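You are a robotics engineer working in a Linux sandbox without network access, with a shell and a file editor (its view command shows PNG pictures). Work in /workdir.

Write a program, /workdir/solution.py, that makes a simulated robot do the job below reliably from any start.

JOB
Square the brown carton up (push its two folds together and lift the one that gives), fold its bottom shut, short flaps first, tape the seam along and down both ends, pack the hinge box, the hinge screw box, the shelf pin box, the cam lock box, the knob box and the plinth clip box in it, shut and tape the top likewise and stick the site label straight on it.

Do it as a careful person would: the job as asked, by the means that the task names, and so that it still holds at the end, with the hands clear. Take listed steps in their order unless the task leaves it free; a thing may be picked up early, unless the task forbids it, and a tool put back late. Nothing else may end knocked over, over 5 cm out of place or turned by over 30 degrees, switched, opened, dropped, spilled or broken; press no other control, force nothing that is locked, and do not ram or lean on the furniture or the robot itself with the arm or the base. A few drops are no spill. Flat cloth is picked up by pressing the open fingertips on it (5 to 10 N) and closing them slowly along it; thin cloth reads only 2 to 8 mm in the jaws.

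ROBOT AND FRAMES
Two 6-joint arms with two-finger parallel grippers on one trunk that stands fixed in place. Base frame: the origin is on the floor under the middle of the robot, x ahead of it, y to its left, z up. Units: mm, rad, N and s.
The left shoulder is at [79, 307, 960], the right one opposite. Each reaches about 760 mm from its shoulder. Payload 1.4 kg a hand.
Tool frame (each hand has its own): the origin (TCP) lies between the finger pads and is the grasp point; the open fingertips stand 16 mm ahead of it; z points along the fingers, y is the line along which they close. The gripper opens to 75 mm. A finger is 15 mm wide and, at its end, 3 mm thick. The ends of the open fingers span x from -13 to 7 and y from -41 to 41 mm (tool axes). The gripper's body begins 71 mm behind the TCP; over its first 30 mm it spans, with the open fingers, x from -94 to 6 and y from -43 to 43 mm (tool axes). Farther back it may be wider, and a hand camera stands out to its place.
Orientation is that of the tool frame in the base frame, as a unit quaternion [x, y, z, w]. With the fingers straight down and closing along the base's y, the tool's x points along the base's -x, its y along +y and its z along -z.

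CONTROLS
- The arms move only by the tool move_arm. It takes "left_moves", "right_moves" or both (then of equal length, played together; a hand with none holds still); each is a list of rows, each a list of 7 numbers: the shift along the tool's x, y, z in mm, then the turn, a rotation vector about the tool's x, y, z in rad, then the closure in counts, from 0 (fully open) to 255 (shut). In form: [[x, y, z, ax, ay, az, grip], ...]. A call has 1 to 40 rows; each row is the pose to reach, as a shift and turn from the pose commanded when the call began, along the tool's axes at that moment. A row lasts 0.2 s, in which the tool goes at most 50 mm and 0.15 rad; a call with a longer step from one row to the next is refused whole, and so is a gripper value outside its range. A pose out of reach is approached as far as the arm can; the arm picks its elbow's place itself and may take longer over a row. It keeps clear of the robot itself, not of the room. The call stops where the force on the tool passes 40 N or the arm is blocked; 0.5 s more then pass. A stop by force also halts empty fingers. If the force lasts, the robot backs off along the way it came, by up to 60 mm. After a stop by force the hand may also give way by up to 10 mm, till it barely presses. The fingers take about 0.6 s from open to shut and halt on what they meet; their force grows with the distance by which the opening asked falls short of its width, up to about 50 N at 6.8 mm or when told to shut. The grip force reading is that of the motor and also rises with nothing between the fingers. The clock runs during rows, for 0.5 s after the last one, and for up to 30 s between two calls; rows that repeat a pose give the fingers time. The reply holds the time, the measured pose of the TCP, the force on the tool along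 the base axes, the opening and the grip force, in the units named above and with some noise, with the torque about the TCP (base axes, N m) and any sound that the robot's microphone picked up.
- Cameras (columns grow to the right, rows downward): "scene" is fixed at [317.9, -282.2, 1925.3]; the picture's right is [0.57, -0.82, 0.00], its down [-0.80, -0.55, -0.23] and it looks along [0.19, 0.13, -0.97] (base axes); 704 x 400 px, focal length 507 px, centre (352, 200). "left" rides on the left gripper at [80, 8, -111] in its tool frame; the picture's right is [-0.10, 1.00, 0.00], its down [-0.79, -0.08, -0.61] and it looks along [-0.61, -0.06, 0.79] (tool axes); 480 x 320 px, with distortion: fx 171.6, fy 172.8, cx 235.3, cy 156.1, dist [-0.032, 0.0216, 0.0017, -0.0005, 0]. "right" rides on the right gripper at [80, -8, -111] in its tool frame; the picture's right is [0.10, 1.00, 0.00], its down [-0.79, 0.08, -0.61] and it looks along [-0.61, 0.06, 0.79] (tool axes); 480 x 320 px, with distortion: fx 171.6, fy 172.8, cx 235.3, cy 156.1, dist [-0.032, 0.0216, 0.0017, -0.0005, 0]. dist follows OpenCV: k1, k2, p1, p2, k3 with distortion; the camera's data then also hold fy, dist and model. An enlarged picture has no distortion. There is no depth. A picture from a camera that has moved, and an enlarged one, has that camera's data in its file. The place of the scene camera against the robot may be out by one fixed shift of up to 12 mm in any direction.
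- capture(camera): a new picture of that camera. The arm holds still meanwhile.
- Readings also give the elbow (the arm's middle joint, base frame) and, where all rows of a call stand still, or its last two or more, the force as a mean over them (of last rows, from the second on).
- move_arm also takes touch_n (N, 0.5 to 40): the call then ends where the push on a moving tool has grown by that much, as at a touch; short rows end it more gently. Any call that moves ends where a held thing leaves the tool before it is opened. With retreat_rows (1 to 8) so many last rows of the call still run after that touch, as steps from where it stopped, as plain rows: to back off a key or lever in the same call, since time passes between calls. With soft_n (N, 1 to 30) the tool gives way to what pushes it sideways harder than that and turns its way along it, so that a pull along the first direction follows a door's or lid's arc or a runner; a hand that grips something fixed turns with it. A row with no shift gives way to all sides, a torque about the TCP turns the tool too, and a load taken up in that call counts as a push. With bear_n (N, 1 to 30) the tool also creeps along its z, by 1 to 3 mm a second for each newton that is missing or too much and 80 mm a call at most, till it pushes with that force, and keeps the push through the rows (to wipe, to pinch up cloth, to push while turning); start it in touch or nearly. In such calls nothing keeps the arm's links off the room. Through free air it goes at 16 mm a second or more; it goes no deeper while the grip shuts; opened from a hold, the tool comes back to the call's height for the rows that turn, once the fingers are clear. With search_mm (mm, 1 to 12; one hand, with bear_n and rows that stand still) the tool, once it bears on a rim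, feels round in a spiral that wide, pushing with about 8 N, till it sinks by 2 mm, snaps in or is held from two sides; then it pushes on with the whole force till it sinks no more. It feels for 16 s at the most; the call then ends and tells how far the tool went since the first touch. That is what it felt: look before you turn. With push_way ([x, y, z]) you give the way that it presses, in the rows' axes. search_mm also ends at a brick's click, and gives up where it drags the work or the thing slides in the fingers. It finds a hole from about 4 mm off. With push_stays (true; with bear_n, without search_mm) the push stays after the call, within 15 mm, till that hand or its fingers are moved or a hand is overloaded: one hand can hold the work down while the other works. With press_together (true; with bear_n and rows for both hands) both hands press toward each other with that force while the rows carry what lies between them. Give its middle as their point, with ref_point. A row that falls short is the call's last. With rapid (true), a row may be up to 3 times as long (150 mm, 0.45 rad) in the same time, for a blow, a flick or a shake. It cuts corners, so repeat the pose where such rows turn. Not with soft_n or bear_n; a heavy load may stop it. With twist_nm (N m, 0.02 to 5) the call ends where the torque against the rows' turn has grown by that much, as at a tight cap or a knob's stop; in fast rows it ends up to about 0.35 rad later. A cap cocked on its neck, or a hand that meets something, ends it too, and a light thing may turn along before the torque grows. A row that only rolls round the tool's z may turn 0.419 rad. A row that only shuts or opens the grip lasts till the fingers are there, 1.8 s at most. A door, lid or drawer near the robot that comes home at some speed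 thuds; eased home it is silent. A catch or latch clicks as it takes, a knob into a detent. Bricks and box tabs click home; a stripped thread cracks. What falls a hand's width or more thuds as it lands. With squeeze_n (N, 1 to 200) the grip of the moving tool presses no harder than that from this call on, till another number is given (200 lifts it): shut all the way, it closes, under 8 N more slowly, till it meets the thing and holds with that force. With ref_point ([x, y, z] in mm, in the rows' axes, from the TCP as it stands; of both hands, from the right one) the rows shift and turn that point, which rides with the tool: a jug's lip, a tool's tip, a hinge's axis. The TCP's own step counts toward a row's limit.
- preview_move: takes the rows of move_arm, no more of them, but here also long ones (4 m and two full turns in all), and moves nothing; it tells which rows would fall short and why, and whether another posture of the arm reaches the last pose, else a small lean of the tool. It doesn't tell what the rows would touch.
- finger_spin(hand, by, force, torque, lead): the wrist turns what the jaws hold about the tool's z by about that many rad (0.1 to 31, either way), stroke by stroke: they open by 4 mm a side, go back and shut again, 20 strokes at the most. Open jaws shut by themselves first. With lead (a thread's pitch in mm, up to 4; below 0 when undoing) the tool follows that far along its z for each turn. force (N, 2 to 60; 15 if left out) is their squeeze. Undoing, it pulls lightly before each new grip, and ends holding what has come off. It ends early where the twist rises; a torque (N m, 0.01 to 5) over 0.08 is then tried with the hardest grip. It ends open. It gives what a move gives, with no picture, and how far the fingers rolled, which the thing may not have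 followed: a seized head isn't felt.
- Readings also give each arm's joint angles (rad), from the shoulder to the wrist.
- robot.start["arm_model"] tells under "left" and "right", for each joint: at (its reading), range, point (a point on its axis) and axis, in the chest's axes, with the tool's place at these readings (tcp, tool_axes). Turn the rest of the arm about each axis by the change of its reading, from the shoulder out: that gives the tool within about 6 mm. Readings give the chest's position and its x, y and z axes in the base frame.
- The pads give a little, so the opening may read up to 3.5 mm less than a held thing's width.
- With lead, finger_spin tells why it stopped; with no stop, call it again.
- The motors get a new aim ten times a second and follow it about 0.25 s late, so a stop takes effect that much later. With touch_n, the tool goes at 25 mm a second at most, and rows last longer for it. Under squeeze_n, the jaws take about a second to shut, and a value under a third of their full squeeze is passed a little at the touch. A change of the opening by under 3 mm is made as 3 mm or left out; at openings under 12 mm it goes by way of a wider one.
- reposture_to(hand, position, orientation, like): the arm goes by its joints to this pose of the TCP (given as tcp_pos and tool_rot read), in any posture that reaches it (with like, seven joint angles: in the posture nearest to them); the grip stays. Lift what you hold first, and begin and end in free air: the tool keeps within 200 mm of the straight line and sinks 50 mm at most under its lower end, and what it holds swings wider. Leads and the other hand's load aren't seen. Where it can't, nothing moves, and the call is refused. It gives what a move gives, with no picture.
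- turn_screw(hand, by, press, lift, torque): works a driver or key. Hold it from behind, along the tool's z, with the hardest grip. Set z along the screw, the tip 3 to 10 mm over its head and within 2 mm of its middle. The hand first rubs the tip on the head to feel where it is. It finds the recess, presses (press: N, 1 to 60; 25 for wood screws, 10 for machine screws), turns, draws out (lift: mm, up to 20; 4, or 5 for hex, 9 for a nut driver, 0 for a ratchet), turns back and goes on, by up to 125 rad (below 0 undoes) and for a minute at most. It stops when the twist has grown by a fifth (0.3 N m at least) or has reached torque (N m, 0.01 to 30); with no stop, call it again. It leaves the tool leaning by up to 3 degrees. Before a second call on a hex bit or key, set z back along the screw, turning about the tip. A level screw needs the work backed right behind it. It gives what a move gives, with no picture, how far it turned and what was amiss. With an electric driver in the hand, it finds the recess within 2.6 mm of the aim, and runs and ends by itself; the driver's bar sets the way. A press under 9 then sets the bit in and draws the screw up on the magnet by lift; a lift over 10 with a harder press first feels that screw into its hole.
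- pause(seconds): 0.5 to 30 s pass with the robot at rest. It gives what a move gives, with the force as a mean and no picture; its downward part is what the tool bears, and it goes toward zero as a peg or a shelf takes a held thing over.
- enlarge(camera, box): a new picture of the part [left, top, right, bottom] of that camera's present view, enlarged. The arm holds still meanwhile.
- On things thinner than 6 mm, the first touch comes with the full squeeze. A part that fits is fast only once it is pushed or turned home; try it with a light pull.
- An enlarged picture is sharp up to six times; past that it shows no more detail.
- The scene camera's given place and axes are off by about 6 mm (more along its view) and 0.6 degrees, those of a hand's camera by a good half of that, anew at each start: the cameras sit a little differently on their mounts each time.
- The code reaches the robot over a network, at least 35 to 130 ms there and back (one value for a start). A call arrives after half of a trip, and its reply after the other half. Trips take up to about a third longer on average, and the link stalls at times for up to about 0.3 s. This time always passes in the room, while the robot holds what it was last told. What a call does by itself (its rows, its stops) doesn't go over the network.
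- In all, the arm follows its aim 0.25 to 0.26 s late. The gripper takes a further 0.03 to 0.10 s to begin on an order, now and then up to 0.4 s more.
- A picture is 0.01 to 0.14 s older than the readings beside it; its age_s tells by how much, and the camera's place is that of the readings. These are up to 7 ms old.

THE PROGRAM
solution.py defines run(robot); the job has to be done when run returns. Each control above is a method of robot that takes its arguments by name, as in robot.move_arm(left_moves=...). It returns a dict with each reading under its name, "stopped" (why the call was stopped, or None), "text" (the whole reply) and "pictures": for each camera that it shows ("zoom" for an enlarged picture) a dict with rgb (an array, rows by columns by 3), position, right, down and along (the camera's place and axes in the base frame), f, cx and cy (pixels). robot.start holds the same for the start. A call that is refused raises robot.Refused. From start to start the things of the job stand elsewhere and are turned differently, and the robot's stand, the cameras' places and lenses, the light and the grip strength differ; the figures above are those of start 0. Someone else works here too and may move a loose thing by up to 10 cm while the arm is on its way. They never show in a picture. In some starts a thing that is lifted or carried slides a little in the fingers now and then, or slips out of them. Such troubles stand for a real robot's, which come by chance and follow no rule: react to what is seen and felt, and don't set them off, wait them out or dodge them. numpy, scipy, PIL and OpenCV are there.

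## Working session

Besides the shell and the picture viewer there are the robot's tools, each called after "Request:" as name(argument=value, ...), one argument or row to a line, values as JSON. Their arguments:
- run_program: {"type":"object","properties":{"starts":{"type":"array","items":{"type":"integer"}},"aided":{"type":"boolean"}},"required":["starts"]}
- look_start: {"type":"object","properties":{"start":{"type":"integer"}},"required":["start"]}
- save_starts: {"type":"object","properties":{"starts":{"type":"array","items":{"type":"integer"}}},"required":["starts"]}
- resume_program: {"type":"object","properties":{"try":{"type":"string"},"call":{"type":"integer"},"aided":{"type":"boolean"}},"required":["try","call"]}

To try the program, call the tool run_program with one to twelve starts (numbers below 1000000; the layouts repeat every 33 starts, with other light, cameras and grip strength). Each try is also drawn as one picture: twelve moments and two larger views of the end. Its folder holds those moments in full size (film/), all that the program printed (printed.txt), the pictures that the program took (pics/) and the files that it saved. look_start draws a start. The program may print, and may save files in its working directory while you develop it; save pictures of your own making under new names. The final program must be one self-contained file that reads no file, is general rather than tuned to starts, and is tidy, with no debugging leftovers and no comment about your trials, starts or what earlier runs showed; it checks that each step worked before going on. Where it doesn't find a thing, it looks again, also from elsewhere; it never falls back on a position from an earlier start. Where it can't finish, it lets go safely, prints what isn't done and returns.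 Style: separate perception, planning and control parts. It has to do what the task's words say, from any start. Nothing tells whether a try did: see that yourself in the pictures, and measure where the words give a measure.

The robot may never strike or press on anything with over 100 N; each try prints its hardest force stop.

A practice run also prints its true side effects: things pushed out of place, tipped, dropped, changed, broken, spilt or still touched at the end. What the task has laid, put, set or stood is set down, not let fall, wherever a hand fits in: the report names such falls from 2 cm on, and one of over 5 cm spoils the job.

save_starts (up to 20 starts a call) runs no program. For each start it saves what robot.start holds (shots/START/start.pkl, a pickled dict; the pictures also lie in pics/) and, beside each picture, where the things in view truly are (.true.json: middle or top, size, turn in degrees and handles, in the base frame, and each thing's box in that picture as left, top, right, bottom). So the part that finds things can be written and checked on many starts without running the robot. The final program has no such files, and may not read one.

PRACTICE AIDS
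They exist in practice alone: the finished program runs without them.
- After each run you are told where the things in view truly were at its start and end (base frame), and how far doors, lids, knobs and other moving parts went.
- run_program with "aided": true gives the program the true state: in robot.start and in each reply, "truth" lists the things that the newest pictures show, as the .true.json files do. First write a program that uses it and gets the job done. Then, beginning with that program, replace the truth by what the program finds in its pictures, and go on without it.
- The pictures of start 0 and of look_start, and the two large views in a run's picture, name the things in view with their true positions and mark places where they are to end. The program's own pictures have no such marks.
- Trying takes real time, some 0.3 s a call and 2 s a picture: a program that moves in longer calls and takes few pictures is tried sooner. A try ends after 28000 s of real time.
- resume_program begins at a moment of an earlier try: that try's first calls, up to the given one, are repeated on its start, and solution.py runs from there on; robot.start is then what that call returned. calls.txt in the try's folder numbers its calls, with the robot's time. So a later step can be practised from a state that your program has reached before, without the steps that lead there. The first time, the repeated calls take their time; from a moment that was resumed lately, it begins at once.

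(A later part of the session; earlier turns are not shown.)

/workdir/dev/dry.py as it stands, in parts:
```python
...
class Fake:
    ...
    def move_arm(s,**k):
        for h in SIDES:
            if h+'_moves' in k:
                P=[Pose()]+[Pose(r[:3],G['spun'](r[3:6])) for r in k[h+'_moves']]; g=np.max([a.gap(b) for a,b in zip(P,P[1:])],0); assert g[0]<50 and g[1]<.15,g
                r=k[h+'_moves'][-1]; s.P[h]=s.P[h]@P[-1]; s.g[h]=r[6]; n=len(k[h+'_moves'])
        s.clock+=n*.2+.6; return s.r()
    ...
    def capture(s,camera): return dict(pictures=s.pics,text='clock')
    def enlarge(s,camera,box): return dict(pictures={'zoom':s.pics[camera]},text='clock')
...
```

View /tmp/m.png

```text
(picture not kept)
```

```bash
cd /workdir/dev; grep -n "^class " g_moves.py | tr '\n' ' '; python3 - <<'E'
import re
s=open('g_moves.py').read()
parts=re.split(r'\n(?=class )',s)
for p in parts:
    if re.match(r'class (Manoeuvre|Anchor|Drag|EndDrag|LongFlap|FarFlap|NearFlap|Stow|Clasp)\b',p): print(''.join(l for l in p.splitlines(True) if l.strip() and not l.rstrip().endswith('# dev')))
E
grep -n "class World" -A32 e_things.py
```

```text
19:class Manoeuvre: 73:class Glance(Manoeuvre): 85:class Slide(Manoeuvre): 108:class Nudge(Slide): 118:class Anchor(Manoeuvre): 146:class Fork(Manoeuvre): 184:class StandUp(Manoeuvre): 231:class Drag(Manoeuvre): 247:class EndDrag(Drag): 253:class RightFlap(Manoeuvre): 284:class LeftFlap(Manoeuvre): 311:class Straddle(Manoeuvre): 339:class HoldDown(Manoeuvre): 352:class FarFlap(Manoeuvre): 370:class NearFlap(FarFlap): 377:class Clasp(Manoeuvre): 391:class Press(Manoeuvre): 403:class Steady(Manoeuvre): 425:class Stroke(Manoeuvre): 455:class LayDown(Manoeuvre): 482:class Grasp(Manoeuvre): 498:class GunCarry(Grasp): 519:class GunTurn(GunCarry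): 528:class GunHold(Grasp): 537:class BoxGrasp(Grasp): 552:class LeaningGrasp(BoxGrasp): 558:class Sweep(Manoeuvre): 570:class Stow(Manoeuvre): 591:class LabelGrasp(Grasp): 611:class LabelLaying(LabelGrasp): 636:class Dab(Manoeuvre): class Manoeuvre:
    """The steps of one hand in a frame. Its choices, each listed best first, are made to suit the room."""
    side, choices = "right", {}
    def __init__(self, frame, **given):
        self.frame, self.ease = frame, 0.0
        vars(self).update(given)
    def varied(self, **changes):
        return type(self)(**{**vars(self), **changes})
    def step(self, pose, opening, force=NO_FORCE, part=TIP):
        return Step(self.frame @ pose, opening, self.frame.R @ force, part)
    def load(self):
        return Load()
    def outline(self):
        """Enough of its steps to judge the room that it needs; the first is where it begins."""
        raise NotImplementedError
    def reaches(self):
        """More steps that have to be within reach."""
        return []
    def aptness(self):
        """Below 1 if its choices don't go well together, below 0 if they can't work."""
        return 1.0
    def balls(self, arm):
        """Balls that cover the arm all through its outline."""
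        load = self.load().balls
        return np.vstack([arm_balls(arm, arm.joints(step.pose), np.vstack([hand_balls(step.opening), load]))
                          for step in self.outline()])
    def suited(self, arms, obstacles):
        """The same manoeuvre with its open choices made and its ease rated."""
        free = {name: values for name, values in self.choices.items() if name not in vars(self)}
        def variant(ranks):
            return self.varied(**{name: free[name][rank] for name, rank in zip(free, ranks)})
        def ease_of(ranks):
            trial = variant(ranks)
            arm = arms[trial.side]
            return min(ease(arm, trial.outline(), obstacles, trial.load()), trial.aptness(),
                       *(arm.room(step.pose) / (12 * DEG) for step in trial.reaches()))
        options = itertools.product(*(range(len(values)) for values in free.values()))
        best, found = choose(options, ease_of, lambda ranks: 0.06 * sum(ranks))
        return variant(best).varied(ease=found)

class Anchor(Manoeuvre):
    """The shut left hand on the table beside the left fold; later it shifts the carton and leans clear of it."""
    side, choices = "left", dict(pitch=(85, 75, 65, 55), lean=(22, 32, 42))
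    def at(self, out, up, push=0.0, down=0.0, shifted=0.0, clear=0.0):
        clear = max(clear, np.interp(self.spread, (70, 100), (0, 1)))
        point = (self.along, 125 + out - self.shift * shifted, up)
        pose = facing(point, 0, self.pitch, 0, -self.lean - (45 - self.lean) * clear, TIP_CORNER)
        return self.step(pose, SHUT, vec(0, -push, -down), TIP_CORNER)
    def landing(self):
        return [self.at(5, 10), self.at(4, 4), self.at(0, 3), self.at(0, 0, down=8)]
    def shifting(self):
        return [self.at(0, 0, 2, 2), self.at(-2, 12, 3), self.at(-2, 12, 3, 0, 0.8, 0.3), self.at(-2, 12, 3, 0, 1, 1),
                self.at(0, 0, 2, 5, 1, 1)]
    def leaving(self):
        return [self.at(out, up, shifted=1, clear=1) for out, up in ((0, 0), (8, 20), (60, 75), (150, 130))]
    def outline(self):
        return [self.at(10, 50), self.at(5, 8), self.at(0, 8, shifted=1, clear=1), *self.leaving()[1:]]
    def reaches(self):
        return self.landing() + self.shifting()

class Drag(Manoeuvre):
    """The right hand pinches the upright near flap from above and draws the carton to a goal.
    Both frames lie on the crease.
    """
    choices, along, angle = dict(pitch=(90, 75, 60, 50)), 0.0, 0.0
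    def at(self, share, back, opening):
        pose = tilted((0, 0, 0), EY, self.angle) @ facing((0, self.along, 64), -90, self.pitch, part=EZ * back)
        return Step(self.frame.toward(self.goal, share) @ pose, opening)
    def outline(self):
        return [self.at(0, 55, 45), self.at(0, 0, 45), self.at(1, 0, 45), self.at(1, 55, 45)]

class EndDrag(Drag):
    """The same with the left hand at the end of the flap, bent by any angle; the left flap has to be down."""
    side, choices, along = "left", dict(pitch=(5, 12, 20)), 103.0

class FarFlap(Manoeuvre):
    """The left hand pinches the end of the far flap and creases it; the frame lies on the crease."""
    side, choices = "left", dict(pitch=(12, 20, 4, 28))
    inward, end, grip, way_out = -1, 38, vec(0, 99, 68), 50
    def at(self, angle, opening=SHUT, down=0.0, out=0.0):
        pose = tilted((0, 0, 0), EY, angle * self.inward) @ facing(self.grip + EY * out, -90, self.pitch)
        return self.step(pose, opening, -EZ * down, NO_FORCE)
    def bending(self, start, end):
        return [self.at(angle, down=10) for angle in np.linspace(start, end, 7)]
    def outline(self):
        return [self.at(self.start, 40, out=55), self.at(self.start, down=10), self.at(80, down=10),
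                self.at(self.end, 20, out=self.way_out)]

class NearFlap(FarFlap):
    """The same for the near flap, with the hand level so that its heel passes the creased far flap."""
    choices = dict(pitch=(1, 5))
    inward, end, grip, way_out = 1, 72, vec(0, 107, 66), 72

class Clasp(Manoeuvre):
    """The open right hand comes down on the long flaps, one fingertip on each."""
    choices = dict(pitch=(90, 84, 78, 72), roll=(90, -90), along=(-68, -80))
    slant = 1 / 6
    def at(self, up, force=0.0, opening=OPEN):
        pose = facing((min(up, 48) * self.slant, self.along, up + 2), 0, self.pitch - up / 10, self.roll, part=TIP)
        return self.step(pose, opening, -EZ * force)
    def outline(self):
        return [self.at(100), self.at(48), self.at(0, 19, 45)]

class Stow(Manoeuvre):
    """Lowers a held box to its slot in the carton, whose place is the frame.
    In the far row the box is set down on its near edge, which keeps the wrist clear of the far flap.
    """
    choices = dict(tilt=(0, 7, 14, 21))
    def at(self, up, opening):
        x, _, z = self.slot.p
        slot = self.slot.swung(vec(4.5, 0, z), EY, -np.interp(z, (7, 40), (12, 3)) * DEG * (x > 0))
        return self.step(slot.moved(EZ * up) @ self.grasp, opening)
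    def above(self, opening):
        place = Pose((-5, 0.7 * self.slot.p[1], 212), turn(EY, -self.tilt * DEG) @ self.slot.R)
        return self.step(place @ self.grasp, opening)
    def outline(self):
        return [self.above(SHUT), self.at(45, SHUT), self.at(0, SHUT)]

448:class World:
449-    """What is known of the table and the things on it."""
450-
451-    STAND = (Block(Pose(), (-70, -410, 800), (170, 410, 892)), Block(Pose(), (-70, -35, 800), (0, 35, 1800)),
452-             Block(Pose(), (5, 245, 870), (115, 355, 990)), Block(Pose(), (5, -355, 870), (115, -245, 990)))
453-
454-    def __init__(self):
455-        self.height, self.edge, self.leftmost = TABLE_HEIGHT, 170.0, 0.0
456-        self.carton, self.gun, self.label, self.card = Carton(), Gun(), Label(), Card()
457-        self.boxes = [(DarkBox if "black" in kind else Box)(*kind) for kind in Box.KINDS]
458-        self.surveyed = False
459-
460-    def things(self):
461-        things = (self.carton, self.gun, self.label, self.card, *self.boxes)
462-        return [thing for thing in things if thing.place and thing.loose]
463-
464-    def loose_boxes(self):
465-        return [box for box in self.boxes if box.loose]
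466-
467-    def blocks(self, *without):
468-        """Everything that the arms have to keep clear of; before the survey, all that might be there."""
469-        table, names = Pose((0, 0, self.height)), [thing.name for thing in without]
470-        blocks = [Block(table, (170, -1100, -60), (1100, 700, 0 if self.surveyed else 95)), *self.STAND]
471-        if self.label.place:
472-            blocks += [Block(self.label.home, *Label.FEEDER)]
473-        if not self.card.place:
474-            blocks += [Block(table, (580, -600, 0), (1000, 150, 280))]
475-        return blocks + [block for thing in self.things() if thing.name not in names for block in thing.blocks()]
```

```bash
cd /workdir; sed -n 424,440p runs/116_start105/calls.txt | tr '\n' ';'; echo; sed -n 152,168p runs/116_start104/calls.txt | tr '\n' ';'; echo; sed -n 253,350p dev/g_moves.py | grep -v '^$'; cat > dev/exp/snap.py <<'E'
def run(robot):
    s = robot.start
    for k in s:
        if any(w in k for w in ('tcp_pos', 'contact_force', 'finger_gap', 'stopped')): print(k, s[k], end='; ')
    print([l for l in s['text'].splitlines() if 'sound' in l.lower() or 'heard' in l.lower()])
    robot.enlarge(camera='scene', box=[150, 60, 600, 330])
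    robot.capture(camera='left'); robot.capture(camera='right')
E
cp dev/exp/snap.py solution.py
```

```text
424 721.6 s move_arm;425 724.8 s move_arm;426 725.0 s enlarge;427 725.1 s enlarge;428 725.3 s enlarge;429 726.7 s move_arm;430 731.0 s move_arm;431 734.2 s move_arm;432 737.9 s move_arm;433 743.0 s move_arm;434 744.6 s move_arm;435 749.5 s move_arm;436 752.5 s move_arm;437 754.8 s move_arm;438 754.9 s enlarge;439 755.0 s enlarge;440 755.2 s enlarge;
152 261.3 s enlarge;153 261.3 s enlarge;154 264.8 s move_arm;155 268.6 s move_arm;156 268.7 s enlarge;157 268.7 s enlarge;158 268.8 s enlarge;159 270.2 s move_arm;160 273.5 s move_arm;161 275.6 s move_arm;162 279.7 s move_arm;163 282.5 s move_arm;164 284.3 s move_arm;165 284.3 s enlarge;166 284.4 s enlarge;167 284.4 s enlarge;168 286.9 s move_arm;
class RightFlap(Manoeuvre):
    """The right hand pinches the right flap, bends it and pushes it down; the frame lies on its crease."""
    choices = dict(pitch=(75, 68, 61))
    REACH = 54.0
    def on(self, angle, lean, opening, reach=REACH, off=2.0, force=NO_FORCE):
        point = (-5, reach * sin(angle) - off * cos(angle), reach * cos(angle) + off * sin(angle))
        tip = vec(0, -max(opening, 4) / 2, 16)
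        pose = facing(point, 0, self.pitch, 0, -lean, tip)
        return self.step(pose, opening, force, pose.inv() @ (-5, 0, 0) if opening == SHUT else tip)
    def entry(self):
        return [self.on(0, 0, 50, reach, 25) for reach in (108, self.REACH)]
    def bending(self):
        return [self.on(angle, angle, SHUT, force=-EZ * down) for angle, down in ((10, 6), (25, 6), (40, 5), (52, 3))]
    def pushing(self):
        rows = ((54, 52, 12, 2), (54, 52, 25, 3), (54, 52, 40, 4), (54, 52, 50, 5),
                (65, 30, 50, 7), (80, 10, 50, 8), (104, 0, 50, 8))
        return [self.on(angle, lean, opening, force=vec(0, 0.7 * cos(angle), -sin(angle)) * push)
                for angle, lean, opening, push in rows]
    def leaving(self):
        return [self.on(75, 0, 50), self.on(35, 0, 50, 75), self.on(20, 0, 50, 105)]
    def outline(self):
        return [*self.entry(), self.bending()[-1], self.pushing()[-1], *self.leaving()]
class LeftFlap(Manoeuvre):
    """The left fingertips fold the left flap, then back its wall; the frame lies on its crease."""
    side, choices = "left", dict(pitch=(42, 35, 28, 21), heading=(-85, -75))
    FOLDING = ((-4, 65, 0, 0), (12, 63, 4, 1), (35, 57, 4.5, 2.5), (55, 42, 3.5, 4), (64, 20, 1.5, 5), (62, 0, 0, 6))
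    def at(self, inward, up, push=0.0, down=0.0):
        pitch = np.interp(inward, (35, 60), (min(25, self.pitch), self.pitch))
        return self.step(facing((0, -inward, up), self.heading, pitch), SHUT, vec(0, -push, -down))
    def folding(self):
        """Rows of how far inward and up the fingertips are, and how hard they push inward and down."""
        return [*self.FOLDING, (60, 6 - 60 * sin(self.pitch - 6), -1, 6)]
    def backing(self):
        return [self.at(-30, -15), self.at(-5, -15)]
    def rising(self):
        return [self.at(-18, 0), self.at(-18, 65)]
    def leaving(self):
        return [self.at(60, 20), self.at(40, 50), self.at(-30, 50)]
    def outline(self):
        return [*self.backing(), *self.rising(), *(self.at(*row) for row in self.folding()[2:])]
class Straddle(Manoeuvre):
    """Astride a short wall, the right hand squeezes its flap so far in that it stays down.
    The frame lies on the crease, and inward is the sign of the way along y into the carton.
    """
    choices = dict(pitch=(80, 73, 66, 59))
    # inward, up, opening, downward force
    SQUEEZING = ((40, 26, 70, 1), (44, 0, 70, 6), (38, -24, 66, 8),
                 (36, -26, 42, 8), (24, -28, 28, 7), (14, -28, 17, 5))
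    LEAVING = ((25, -26, 40, 0), (38, -20, 70, 0), (40, 10, 70, 0), (36, 100, 70, 0))
    def at(self, inward, up, opening, down=0.0, push=0.0):
        tip = vec(0, self.inward * opening / 2, 16)
        pose = facing((-8, self.inward * inward, up), 0, self.pitch - max(up, 0) / 7, 0, 18 * self.inward, tip)
        return self.step(pose, opening, vec(0, push, -down), tip)
    def entry(self):
        return [self.at(*row) for row in (self.LEAVING[-1], *self.SQUEEZING[:2])]
    def bracing(self, push=0.0):
        """Holds the flap in, which keeps the walls square, and backs the wall against the other hand."""
        return self.at(42, -22, 52, 8, push)
    def outline(self):
        return [self.at(*row) for row in (self.LEAVING[-1], self.SQUEEZING[2], self.SQUEEZING[-1])]
class HoldDown(Manoeuvre):
    """The shut right hand, turned along the seam, keeps the right flap down; the frame lies on its crease."""
    choices = dict(slant=(8, 14, 20), pitch=(100, 92, 84))
    def at(self, up, down=0.0):
        pose = tilted((self.slant - 22, 52 - up / 3, up), EY, -self.slant) @ facing((0, 0, 0), -90, self.pitch)
        return self.step(pose, SHUT, -EZ * down)
    def outline(self):
        return [self.at(60), self.at(0, 4), self.at(100)]
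```

Request:
resume_program(
  try="116_start105",
  call=434,
)

```text
start 105: the program ran to its end; ended at 745 s after 3 calls; force stops 0; side effects: site carton left top is still touched; site carton right top is still touched; picture: runs/117_start105/film.png
truly, at the start (base frame, mm): brown carton middle [459.0, -214.0, 742.0], turned -100.0 degrees; hinge box middle [340.0, 280.0, 758.0], turned -74.0 degrees; brown carton inside top [415.0, -207.0, 828.0], turned -100.0 degrees; hinge screw box middle [466.0, 150.0, 756.0], turned -168.0 degrees; shelf pin box middle [394.0, 94.0, 754.0], turned 2.0 degrees; cam lock box middle [480.0, 8.0, 757.0], turned 107.0 degrees; knob box middle [643.0, 168.0, 759.0], turned 159.0 degrees; plinth clip box middle [318.0, 107.0, 757.0], turned 102.0 degrees; site label middle [610.0, 3.0, 815.0], turned -55.0 degrees; brown carton left bottom flap middle [376.0, -164.0, 749.0], turned to 0.0 degrees (shut 90.0, open 0.0); brown carton front bottom flap middle [366.0, -198.0, 742.0], turned to 0.0 degrees (shut 90.0, open 0.0); brown carton left wall middle [465.0, -179.0, 749.0], turned to 2.0 degrees (shut 90.0, open 0.0); brown carton back bottom flap middle [338.0, -366.0, 752.0], turned to 0.0 degrees (shut 90.0, open 0.0); brown carton left top flap middle [553.0, -195.0, 749.0], turned to 0.0 degrees (shut 90.0, open 0.0); brown carton front top flap middle [551.0, -230.0, 742.0], turned to 0.0 degrees (shut 90.0, open 0.0); brown carton back wall middle [430.0, -382.0, 752.0], turned to 178.0 degrees (shut 90.0, open 0.0)
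truly, at the end (base frame, mm): brown carton middle [537.0, -299.0, 792.0], turned -75.0 degrees; hinge box middle [441.0, -397.0, 765.0], turned -165.0 degrees; hinge screw box middle [506.0, -386.0, 763.0], turned -163.0 degrees; shelf pin box middle [426.0, -325.0, 759.0], turned -163.0 degrees; cam lock box middle [481.0, -310.0, 762.0], turned 16.0 degrees; knob box middle [482.0, -327.0, 799.0], turned 15.0 degrees; plinth clip box middle [425.0, -335.0, 797.0], turned 14.0 degrees; site label middle [610.0, 3.0, 815.0], turned -55.0 degrees; brown carton left top flap middle [422.0, -206.0, 882.0], turned to 2.2 degrees (shut 90.0, open 0.0); brown carton right top flap middle [485.0, -438.0, 882.0], turned to 2.1 degrees (shut 90.0, open 0.0); brown carton right wall middle [485.0, -440.0, 792.0], turned to 89.0 degrees (shut 90.0, open 0.0); brown carton left wall middle [422.0, -205.0, 792.0], turned to 89.0 degrees (shut 90.0, open 0.0); brown carton right bottom flap middle [473.0, -398.0, 745.0], turned to 89.8 degrees (shut 90.0, open 0.0); brown carton front top flap middle [535.0, -299.0, 886.0], turned to 3.3 degrees (shut 90.0, open 0.0); brown carton left bottom flap middle [434.0, -246.0, 745.0], turned to 89.8 degrees (shut 90.0, open 0.0); red tape gun middle [455.0, -588.0, 769.0], turned 22.0 degrees
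truly, parts that move: brown carton left bottom flap turns from 90 (shut) to 0 (open) degrees: 0 at the start, 0 to 145.1 on the way, 89.8 at the end; brown carton front bottom flap turns from 90 (shut) to 0 (open) degrees: 0 at the start, -3.5 to 90.3 on the way, 90.1 at the end; brown carton left wall turns from 90 (shut) to 0 (open) degrees: 2 at the start, 2 to 135 on the way, 89 at the end; brown carton back bottom flap turns from 90 (shut) to 0 (open) degrees: 0 at the start, -4.4 to 90.3 on the way, 90.1 at the end; brown carton left top flap turns from 90 (shut) to 0 (open) degrees: 0 at the start, -1.3 to 2.2 on the way, 2.2 at the end; brown carton front top flap turns from 90 (shut) to 0 (open) degrees: 0 at the start, 0 to 7.7 on the way, 3.3 at the end; brown carton back wall turns from 90 (shut) to 0 (open) degrees: 178 at the start, 45 to 178 on the way, 91 at the end; brown carton back top flap turns from 90 (shut) to 0 (open) degrees: 0 at the start, -0.2 to 1.1 on the way, -0.2 at the end
stopped None; left_tcp_pos [416.8, -186.9, 885.5]; left_contact_force [2.6, -2.2, -3.4]; left_finger_gap 0.0; right_tcp_pos [498.0, -442.0, 848.7]; right_contact_force [2.1, -5.5, 16.7]; right_finger_gap 53.8; []
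```

Request:
resume_program(
  try="116_start105",
  call=431,
)

```text
start 105: the program ran to its end; ended at 735 s after 3 calls; force stops 0; side effects: site carton left is still touched; site carton right top is still touched; picture: runs/118_start105/film.png
truly, at the start (base frame, mm): brown carton middle [459.0, -214.0, 742.0], turned -100.0 degrees; hinge box middle [340.0, 280.0, 758.0], turned -74.0 degrees; brown carton inside top [415.0, -207.0, 828.0], turned -100.0 degrees; hinge screw box middle [466.0, 150.0, 756.0], turned -168.0 degrees; shelf pin box middle [394.0, 94.0, 754.0], turned 2.0 degrees; cam lock box middle [480.0, 8.0, 757.0], turned 107.0 degrees; knob box middle [643.0, 168.0, 759.0], turned 159.0 degrees; plinth clip box middle [318.0, 107.0, 757.0], turned 102.0 degrees; site label middle [610.0, 3.0, 815.0], turned -55.0 degrees; brown carton left bottom flap middle [376.0, -164.0, 749.0], turned to 0.0 degrees (shut 90.0, open 0.0); brown carton front bottom flap middle [366.0, -198.0, 742.0], turned to 0.0 degrees (shut 90.0, open 0.0); brown carton left wall middle [465.0, -179.0, 749.0], turned to 2.0 degrees (shut 90.0, open 0.0); brown carton back bottom flap middle [338.0, -366.0, 752.0], turned to 0.0 degrees (shut 90.0, open 0.0); brown carton left top flap middle [553.0, -195.0, 749.0], turned to 0.0 degrees (shut 90.0, open 0.0); brown carton front top flap middle [551.0, -230.0, 742.0], turned to 0.0 degrees (shut 90.0, open 0.0); brown carton back wall middle [430.0, -382.0, 752.0], turned to 178.0 degrees (shut 90.0, open 0.0)
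truly, at the end (base frame, mm): brown carton middle [537.0, -287.0, 792.0], turned -73.0 degrees; hinge box middle [446.0, -390.0, 765.0], turned -163.0 degrees; plinth clip box middle [428.0, -330.0, 797.0], turned 16.0 degrees; site label middle [610.0, 3.0, 815.0], turned -55.0 degrees; brown carton left wall middle [419.0, -198.0, 792.0], turned to 89.0 degrees (shut 90.0, open 0.0); brown carton right top flap middle [490.0, -429.0, 882.0], turned to 2.2 degrees (shut 90.0, open 0.0); brown carton left bottom flap middle [432.0, -239.0, 745.0], turned to 89.8 degrees (shut 90.0, open 0.0); brown carton left top flap middle [419.0, -197.0, 882.0], turned to -1.3 degrees (shut 90.0, open 0.0); brown carton right wall middle [490.0, -431.0, 792.0], turned to 89.0 degrees (shut 90.0, open 0.0); brown carton back top flap middle [372.0, -341.0, 886.0], turned to -0.2 degrees (shut 90.0, open 0.0); brown carton front top flap middle [535.0, -288.0, 886.0], turned to 3.3 degrees (shut 90.0, open 0.0); brown carton front bottom flap middle [496.0, -300.0, 742.0], turned to 90.1 degrees (shut 90.0, open 0.0); brown carton back bottom flap middle [413.0, -328.0, 742.0], turned to 90.1 degrees (shut 90.0, open 0.0); brown carton back wall middle [372.0, -341.0, 792.0], turned to 91.0 degrees (shut 90.0, open 0.0); brown carton right bottom flap middle [477.0, -389.0, 746.0], turned to 89.8 degrees (shut 90.0, open 0.0); red tape gun middle [455.0, -588.0, 769.0], turned 22.0 degrees
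truly, parts that move: brown carton left bottom flap turns from 90 (shut) to 0 (open) degrees: 0 at the start, 0 to 145.1 on the way, 89.8 at the end; brown carton front bottom flap turns from 90 (shut) to 0 (open) degrees: 0 at the start, -3.5 to 90.3 on the way, 90.1 at the end; brown carton left wall turns from 90 (shut) to 0 (open) degrees: 2 at the start, 2 to 135 on the way, 89 at the end; brown carton back bottom flap turns from 90 (shut) to 0 (open) degrees: 0 at the start, -4.4 to 90.3 on the way, 90.1 at the end; brown carton left top flap turns from 90 (shut) to 0 (open) degrees: 0 at the start, -1.3 to 0 on the way, -1.3 at the end; brown carton front top flap turns from 90 (shut) to 0 (open) degrees: 0 at the start, 0 to 7.7 on the way, 3.3 at the end; brown carton back wall turns from 90 (shut) to 0 (open) degrees: 178 at the start, 45 to 178 on the way, 91 at the end; brown carton back top flap turns from 90 (shut) to 0 (open) degrees: 0 at the start, -0.2 to 1.1 on the way, -0.2 at the end
stopped None; left_tcp_pos [416.3, -178.7, 791.1]; left_contact_force [-2.2, 6.3, 0.9]; left_finger_gap 0.0; right_tcp_pos [477.7, -419.5, 911.3]; right_contact_force [2.8, -15.0, 9.2]; right_finger_gap 28.6; []
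```

Request:
resume_program(
  try="116_start104",
  call=162,
)

```text
start 104: the program ran to its end; ended at 280 s after 3 calls; force stops 0; side effects: site carton back bottom is still touched; picture: runs/119_start104/film.png
truly, at the start (base frame, mm): brown carton middle [491.0, -179.0, 742.0], turned -87.0 degrees; hinge box middle [349.0, 276.0, 758.0], turned 18.0 degrees; brown carton inside top [446.0, -181.0, 828.0], turned -87.0 degrees; hinge screw box middle [313.0, 66.0, 756.0], turned 134.0 degrees; shelf pin box middle [443.0, 217.0, 754.0], turned -127.0 degrees; cam lock box middle [551.0, 259.0, 757.0], turned -156.0 degrees; knob box middle [423.0, 130.0, 759.0], turned -94.0 degrees; plinth clip box middle [450.0, 45.0, 757.0], turned 151.0 degrees; site label middle [556.0, 46.0, 815.0], turned -104.0 degrees; brown carton left bottom flap middle [399.0, -149.0, 749.0], turned to 0.0 degrees (shut 90.0, open 0.0); brown carton front bottom flap middle [397.0, -184.0, 742.0], turned to 0.0 degrees (shut 90.0, open 0.0); brown carton left wall middle [489.0, -144.0, 749.0], turned to 2.0 degrees (shut 90.0, open 0.0); brown carton back bottom flap middle [406.0, -354.0, 752.0], turned to 0.0 degrees (shut 90.0, open 0.0); brown carton left top flap middle [579.0, -139.0, 749.0], turned to 0.0 degrees (shut 90.0, open 0.0); brown carton back wall middle [500.0, -349.0, 752.0], turned to 178.0 degrees (shut 90.0, open 0.0); brown carton front top flap middle [585.0, -174.0, 742.0], turned to 0.0 degrees (shut 90.0, open 0.0)
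truly, at the end (base frame, mm): brown carton middle [386.0, -354.0, 872.0], turned -56.0 degrees; hinge box middle [349.0, 276.0, 758.0], turned 18.0 degrees; brown carton inside top [457.0, -306.0, 919.0], turned -56.0 degrees; hinge screw box middle [313.0, 66.0, 756.0], turned 134.0 degrees; shelf pin box middle [443.0, 217.0, 754.0], turned -127.0 degrees; cam lock box middle [551.0, 259.0, 757.0], turned -156.0 degrees; knob box middle [423.0, 130.0, 759.0], turned -94.0 degrees; plinth clip box middle [450.0, 45.0, 757.0], turned 151.0 degrees; site label middle [556.0, 46.0, 815.0], turned -104.0 degrees; brown carton left bottom flap middle [412.0, -244.0, 929.0], turned to 79.2 degrees (shut 90.0, open 0.0); brown carton back bottom flap middle [516.0, -274.0, 966.0], turned to 25.8 degrees (shut 90.0, open 0.0); brown carton left wall middle [391.0, -208.0, 874.0], turned to 87.5 degrees (shut 90.0, open 0.0); brown carton back wall middle [533.0, -263.0, 877.0], turned to 92.4 degrees (shut 90.0, open 0.0); brown carton front bottom flap middle [383.0, -356.0, 966.0], turned to -1.4 degrees (shut 90.0, open 0.0); brown carton right bottom flap middle [504.0, -373.0, 923.0], turned to 88.5 degrees (shut 90.0, open 0.0); brown carton left top flap middle [391.0, -204.0, 785.0], turned to -4.2 degrees (shut 90.0, open 0.0)
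truly, parts that move: brown carton left bottom flap turns from 90 (shut) to 0 (open) degrees: 0 at the start, 0 to 143.5 on the way, 79.2 at the end; brown carton front bottom flap turns from 90 (shut) to 0 (open) degrees: 0 at the start, -1.5 to 0.3 on the way, -1.4 at the end; brown carton left wall turns from 90 (shut) to 0 (open) degrees: 2 at the start, 2 to 135 on the way, 87.5 at the end; brown carton back bottom flap turns from 90 (shut) to 0 (open) degrees: 0 at the start, -3.7 to 25.8 on the way, 25.8 at the end; brown carton left top flap turns from 90 (shut) to 0 (open) degrees: 0 at the start, -4.3 to 0.3 on the way, -4.2 at the end; brown carton back wall turns from 90 (shut) to 0 (open) degrees: 178 at the start, 45 to 178 on the way, 92.4 at the end; brown carton front top flap turns from 90 (shut) to 0 (open) degrees: 0 at the start, 0 to 1.6 on the way, 1 at the end; brown carton back top flap turns from 90 (shut) to 0 (open) degrees: 0 at the start, -1.5 to 0.4 on the way, -1.5 at the end
stopped None; left_tcp_pos [447.0, -203.8, 990.4]; left_contact_force [-1.5, 4.3, 18.7]; left_finger_gap 22.7; right_tcp_pos [267.5, -382.7, 1116.4]; right_contact_force [0.1, 0.5, 0.2]; right_finger_gap 69.7; []
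```

```bash
cd /workdir/dev; grep -n "# dev" p_skills.py | sed -n 1,60p | cut -c1-150 | grep -n -iE "st\(" | head -40; grep -n "def st" -A10 devtools.py; grep -E "bent|creased" ../runs/113_start72/log.txt | cut -c1-220
```

```text
3:84:        st('lifted', [hand.side])  # dev
6:247:        st('hang'); peek()  # dev
8:300:        st('right flap'); peek()  # dev
9:302:        st('braced'); peek()  # dev
10:307:        st('left flap'); peek()  # dev
11:311:            st('squeezed', ['right']); peek()  # dev
12:320:        st('straddle', ['right']); peek()  # dev
13:322:        st('squeezed', ['right']); peek()  # dev
14:338:            st('far 45'); peek()  # dev
15:354:        st('80', ['left']); peek()  # dev
16:371:        st('pressed', ['left']); log('   press', press.frame.inv() @ self.left.at @ TIP_CORNER); peek()  # dev
17:384:        st('flat')  # dev
18:401:        st('clasp'); peek()  # dev
22:578:        st('down', ['right']); log('   off', stow.frame.R.T @ (self.right.at.p - stow.at(0, SHUT).pose.p))  # dev
25:603:        st('laid', [hand.side]); peek(laying.frame.p + (0, 0, 75), 100)  # dev
54:def st(tag, sides=SIDES):
55-    rig = JOB.rig
56-    log(f'[{rig.robot.n}] {tag}', *[f'| {s[0]} tip {I(h.at @ TIP)} lag {I(h.at.p - h.aim.p)} push {I(h.push())} g{h.gap:.1f}' for s, h in rig.hands.items() if s in sides])
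57-
58-def zoom(centre, radius, camera='scene'):
59-    v = JOB.eyes.whole(camera); c = np.array(centre, float)
60-    return JOB.eyes.view(camera, [c + v.pose.R[:, 1] * radius, c - v.pose.R[:, 1] * radius])
61-
62-def carton_truth():
63-    r = JOB.rig.robot; T = r.truth; out = []
64-    for n in sorted(r.fresh):
```

```bash
cd /workdir/dev; grep -v '# dev$' m_rig.py | grep -v '^$' | sed -n 1,200p
```

```text
# ======================================================================================
# Control: the robot's calls in terms of real poses in the base frame
# ======================================================================================
# A row of a call: the real pose aimed at, the opening, and the pose that the robot is told for it.
Row = collections.namedtuple("Row", "aim opening told")
class Hand:
    """What one hand was told and what it reads."""
    def __init__(self, side):
        self.side, self.arm = side, Arm(side)
        self.read = self.told = self.aim = self.gap = None
        self.opening, self.in_step = OPEN, False
        self.set_free()
    def set_free(self):
        self.thing, self.grasp, self.load, self.busy = None, None, Load(), False
    def take(self, thing, grasp):
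        self.thing, self.grasp, self.load, self.busy = thing, grasp, thing.load(grasp.grasp().inv()), True
    def lose_aim(self, read):
        self.told, self.aim, self.in_step = read, self.arm.real(read), False
    def holds(self, thing):
        return abs(self.gap - thing.width) < 9
    def place_of_load(self, height):
        """The place at this height straight under what the hand carries."""
        pose = self.at @ self.grasp.grasp().inv()
        return Pose.flat(*pose.p[:2], height, pose.yaw)
    @property
    def at(self):
        return self.arm.real(self.read)
    def push(self, part=TIP):
        """The force that a part of the hand exerts, judged by how far the soft arm is held off its aim."""
        return self.arm.push(self.read, self.told, part, self.load)
    def shape(self):
        """Balls that cover the hand and its load, in the tool frame."""
        return np.vstack([hand_balls(self.gap), self.load.balls])
    def balls(self):
        return arm_balls(self.arm, self.arm.joints(self.read) + self.arm.offsets, self.shape())
class Rig:
    """Turns paths of the hands into the robot's calls."""
    ROW_TIME, LONGEST_ROW = 0.2, (48.0, 0.144)
    def __init__(self, robot):
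        self.robot, self.heard = robot, []
        self.hands = {side: Hand(side) for side in SIDES}
        self.left, self.right = self.hands.values()
        self.note(robot.start)
        for hand in self.hands.values():
            hand.told = hand.aim = hand.read
    def note(self, reply):
        for side, hand in self.hands.items():
            hand.read = Pose(reply[side + "_tcp_pos"], Rotation.from_quat(reply[side + "_tool_rot"]).as_matrix())
            hand.gap = reply[side + "_finger_gap"]
        for sounds in re.findall("heard: (.*)", reply["text"]):
            self.heard += sounds.split(", ")
        return reply
    def move(self, speed=200.0, spin=0.6, settle=0, left=None, right=None, **options):
        """Go through waypoints, each a step, a pose or an opening."""
        paths = {hand: self._waypoints(hand, path)
                 for hand, path in ((self.left, left), (self.right, right)) if path is not None}
        rows = self._rows(paths, speed, spin)
        for hand in rows:
            rows[hand] += rows[hand][-1:] * settle
            allowed = min(-0.03, hand.arm.room(hand.aim) - 0.01)
            if any(hand.arm.room(pose) < max(allowed, -0.5) for pose, _ in rows[hand]):
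                raise Trouble(f"the {hand.side} hand cannot reach that far")
            rows[hand] = [Row(aim, opening, hand.arm.reading(aim)) for aim, opening in rows[hand]]
        while any(rows.values()):
            rows = self._shortened(rows)
            count = min(self._rows_in_one_call(hand, rows[hand]) for hand in rows)
            done = self._play({hand: rows[hand][:count] for hand in rows}, options)
            rows = {hand: rows[hand][done:] for hand in rows}
    @staticmethod
    def _waypoints(hand, path):
        points = [(hand.aim, hand.opening)]
        for goal in path if isinstance(path, list) else [path]:
            aim, opening = points[-1]
            if isinstance(goal, (Pose, Step)):
                step = Step(goal) if isinstance(goal, Pose) else goal
                aim, goal = hand.arm.aim(step, hand.load), step.opening
            points.append((aim, opening if goal is None else goal))
        return points
    def _rows(self, paths, speed, spin):
        """Cut the hands' paths into rows of equal time, keeping the hands in step."""
        count = max(map(len, paths.values()))
        paths = {hand: path + path[-1:] * (count - len(path)) for hand, path in paths.items()}
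        times = [0.0]
        for k in range(1, count):
            gaps = np.array([path[k - 1][0].gap(path[k][0]) for path in paths.values()])
            needed = (gaps / (speed, spin)).max() / self.ROW_TIME
            times.append(times[-1] + (needed if needed > 1e-6 else 1.0))
        rows = {hand: [] for hand in paths}
        for place in np.interp(np.linspace(0, times[-1], math.ceil(times[-1]) + 1)[1:], times, range(count)):
            k = max(1, math.ceil(place - 1e-9))
            for hand, path in paths.items():
                rows[hand].append((path[k - 1][0].toward(path[k][0], place - k + 1), path[k][1]))
        return rows
    @staticmethod
    def _shortened(rows):
        """Cut rows that are too long into parts, such as the first one after a stop."""
        pairs = {hand: list(zip([Row(hand.aim, hand.opening, hand.told), *steps], steps))
                 for hand, steps in rows.items()}
        gaps = np.array([[a.told.gap(b.told) for a, b in each] for each in pairs.values()])
        counts = 1 + (gaps / Rig.LONGEST_ROW).max(axis=(0, 2)).astype(int)
        return {hand: [Row(a.aim.toward(b.aim, share), b.opening, a.told.toward(b.told, share))
                       for (a, b), count in zip(each, counts) for share in np.linspace(0, 1, count + 1)[1:]]
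                for hand, each in pairs.items()}
    @staticmethod
    def _rows_in_one_call(hand, rows):
        for count, row in enumerate(rows[:40]):
            if hand.aim.gap(row.aim)[1] > 2.0:
                return count
        return min(40, len(rows))
    def _play(self, rows, options):
        """One call; returns the number of rows that it did."""
        moves = {}
        for hand, steps in rows.items():
            shifts = [hand.told.inv() @ row.told for row in steps]
            moves[hand.side + "_moves"] = [[*shift.p.tolist(), *rotvec(shift.R).tolist(), self._closure(row.opening)]
                                           for shift, row in zip(shifts, steps)]
        resting = {hand: hand.read for hand in self.hands.values() if hand not in rows}
        try:
            reply = self.note(self.robot.move_arm(**moves, **options))
        except self.robot.Refused as refusal:
            raise Trouble(f"a move was refused: {refusal}") from refusal
        news = " ".join(line for line in reply["text"].split("\n") if re.search("^stopped in|out of reach", line))
        last_row = re.search(r"row (\d+)", news)
        done = min(int(last_row[1]) if last_row else math.inf, *map(len, rows.values()))
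        for hand, steps in rows.items():
            hand.aim, hand.opening, hand.told = steps[done - 1]
        if reply["stopped"] or news:
            named = [self.hands[side] for side in re.findall("(left|right) hand", news)] or rows
            for hand in rows if reply["stopped"] else named:
                hand.lose_aim(hand.read)
            if reply["stopped"]:
                self._press_on(resting)
            if "left the tool" not in news or any(hand.load.weight for hand in named):
                raise Trouble(news or reply["stopped"])
        return done
    def _press_on(self, resting):
        """A stop also makes the robot aim a resting hand at where it stood; one that was pressing has to go on."""
        for hand, read in resting.items():
            aim = hand.aim
            hand.lose_aim(read)
            if hand.busy and not hand.thing:
                self.move(100, **{hand.side: aim})
    @staticmethod
    def _closure(opening):
        return round(255 * (1 - min(max(opening / OPEN, 0), 1)))
    def travel(self, hand, step, blocks, speed=220.0):
        """Go through free air to a step, round the blocks and the other arm."""
        opening = hand.opening if step.opening is None else step.opening
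        shape = hand.shape() if opening == hand.opening else np.vstack([hand.shape(), hand_balls(opening)])
        obstacles = Obstacles(blocks, self.hands[other(hand.side)].balls())
        way = plan_way(hand.arm, hand.at, step.pose, shape, obstacles, 25.0)
        if way is None:
            raise Barred(f"there is no free way for the {hand.side} hand")
        self.move(speed, **{hand.side: [Step(pose, opening) for pose in way]})
        self.get_in_step(hand)
    def stop_pushing(self, hands):
        if hands:
            with contextlib.suppress(Trouble):
                self.move(**{hand.side: hand.at for hand in hands})
    def let_go(self, hand):
        """Open the fingers if they hold something, and back off along them."""
        hand.set_free()
        opening = min(hand.gap + 20, OPEN) if hand.gap > hand.opening + 0.3 else hand.opening
        ways = [hand.at.stepped(-EZ * back).moved(EZ * up) for back, up in ((55, 15), (55, 0), (25, 0), (0, 25))]
        with contextlib.suppress(Trouble):
            way = next((way for way in ways if hand.arm.room(way) > 0.02), hand.at)
            self.move(100, **{hand.side: [opening, opening, way]})
    def get_in_step(self, hand):
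        """After a stop the robot's own aim is only roughly known; a move by the joints sets it anew."""
        if not hand.in_step:
            with contextlib.suppress(self.robot.Refused):
                self.note(self.robot.reposture_to(hand=hand.side, position=hand.told.p.tolist(),
                                                  orientation=Rotation.from_matrix(hand.told.R).as_quat().tolist()))
                hand.in_step = True
```

```bash
cd /workdir; for d in runs/1{0,1}[0-9]_start*; do [ -f $d/log.txt ] && { echo -n "${d#runs/}: "; grep -E "^\[[0-9]+\] (80|far 45) " $d/log.txt | sed -E 's/.*\| l tip [^g]*lag[^g]*g([0-9.]+).*/\1/' | tr '\n' ' '; echo -n " | "; }; done | sed -E 's/[0-9]+_start[0-9]+:  \| //g' | fold -w 200; echo; grep -n "squeeze" dev/g_moves.py dev/p_skills.py | cut -c1-160; cat > dev/exp/snap.py <<'E'
def run(robot):
    s = robot.start
    def show(tag, s): print(tag, [(k, s[k]) for k in s if 'finger_gap' in k or 'grasp_force' in k])
    show('start', s)
    side = 'left' if s['right_finger_gap'] > 60 else 'right'
    for n in (35, 45, 200):
        show(n, robot.move_arm(**{side + '_moves': [[0, 0, 0, 0, 0, 0, 255]] * 8}, squeeze_n=n))
E
cp dev/exp/snap.py solution.py
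```

```text
101_start28: 2.8  | 101_start31: 2.9  | 102_start25: 3.0  | 102_start28: 2.8 2.7 2.8  | 102_start31: 2.9 2.9 2.9  | 102_start6: 2.7 2.7 2.7  | 109_start33: 2.9 2.7 2.9  | 109_start34: 2.9 2.6 2.9  | 1
09_start36: 2.9 2.7 2.8  | 109_start37: 2.8 2.8 2.8  | 109_start41: 2.9 2.9 2.9  | 109_start42: 2.9 2.9 2.9  | 109_start45: 3.0 2.8 3.0  | 109_start61: 3.0 2.7 2.7  | 111_start30: 3.1 2.7 3.1  | 111_s
tart63: 2.9 2.9 2.9  | 113_start72: 3.0 2.8 2.8  | 113_start76: 2.8 2.8 2.8  | 113_start77: 2.9 2.9 2.9  | 113_start79: 2.8 2.8 2.8  | 113_start81: 2.9 2.9 2.9  | 113_start82: 3.1 2.7 3.1  | 113_start
83: 3.0 3.0 3.0  | 113_start84: 2.9 2.9 2.9  | 
dev/g_moves.py:312:    """Astride a short wall, the right hand squeezes its flap so far in that it stays down.
dev/g_moves.py:485:    rise, squeeze = 70.0, 200.0
dev/g_moves.py:541:    squeeze, lean, trust = 16.0, 0, 0.45
dev/g_moves.py:595:    opening, rise, squeeze = 26.0, 100.0, 25.0
dev/p_skills.py:58:    def pinch(self, hand, step, squeeze, way_back):
dev/p_skills.py:60:        self.rig.move(20, settle=4, squeeze_n=squeeze, **{hand.side: step})
dev/p_skills.py:73:        self.rig.move(15, settle=4, squeeze_n=grasp.squeeze, **{hand.side: grasp.at(0, SHUT)})
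dev/p_skills.py:311:            st('squeezed', ['right']); peek()  # dev
dev/p_skills.py:322:        st('squeezed', ['right']); peek()  # dev
```

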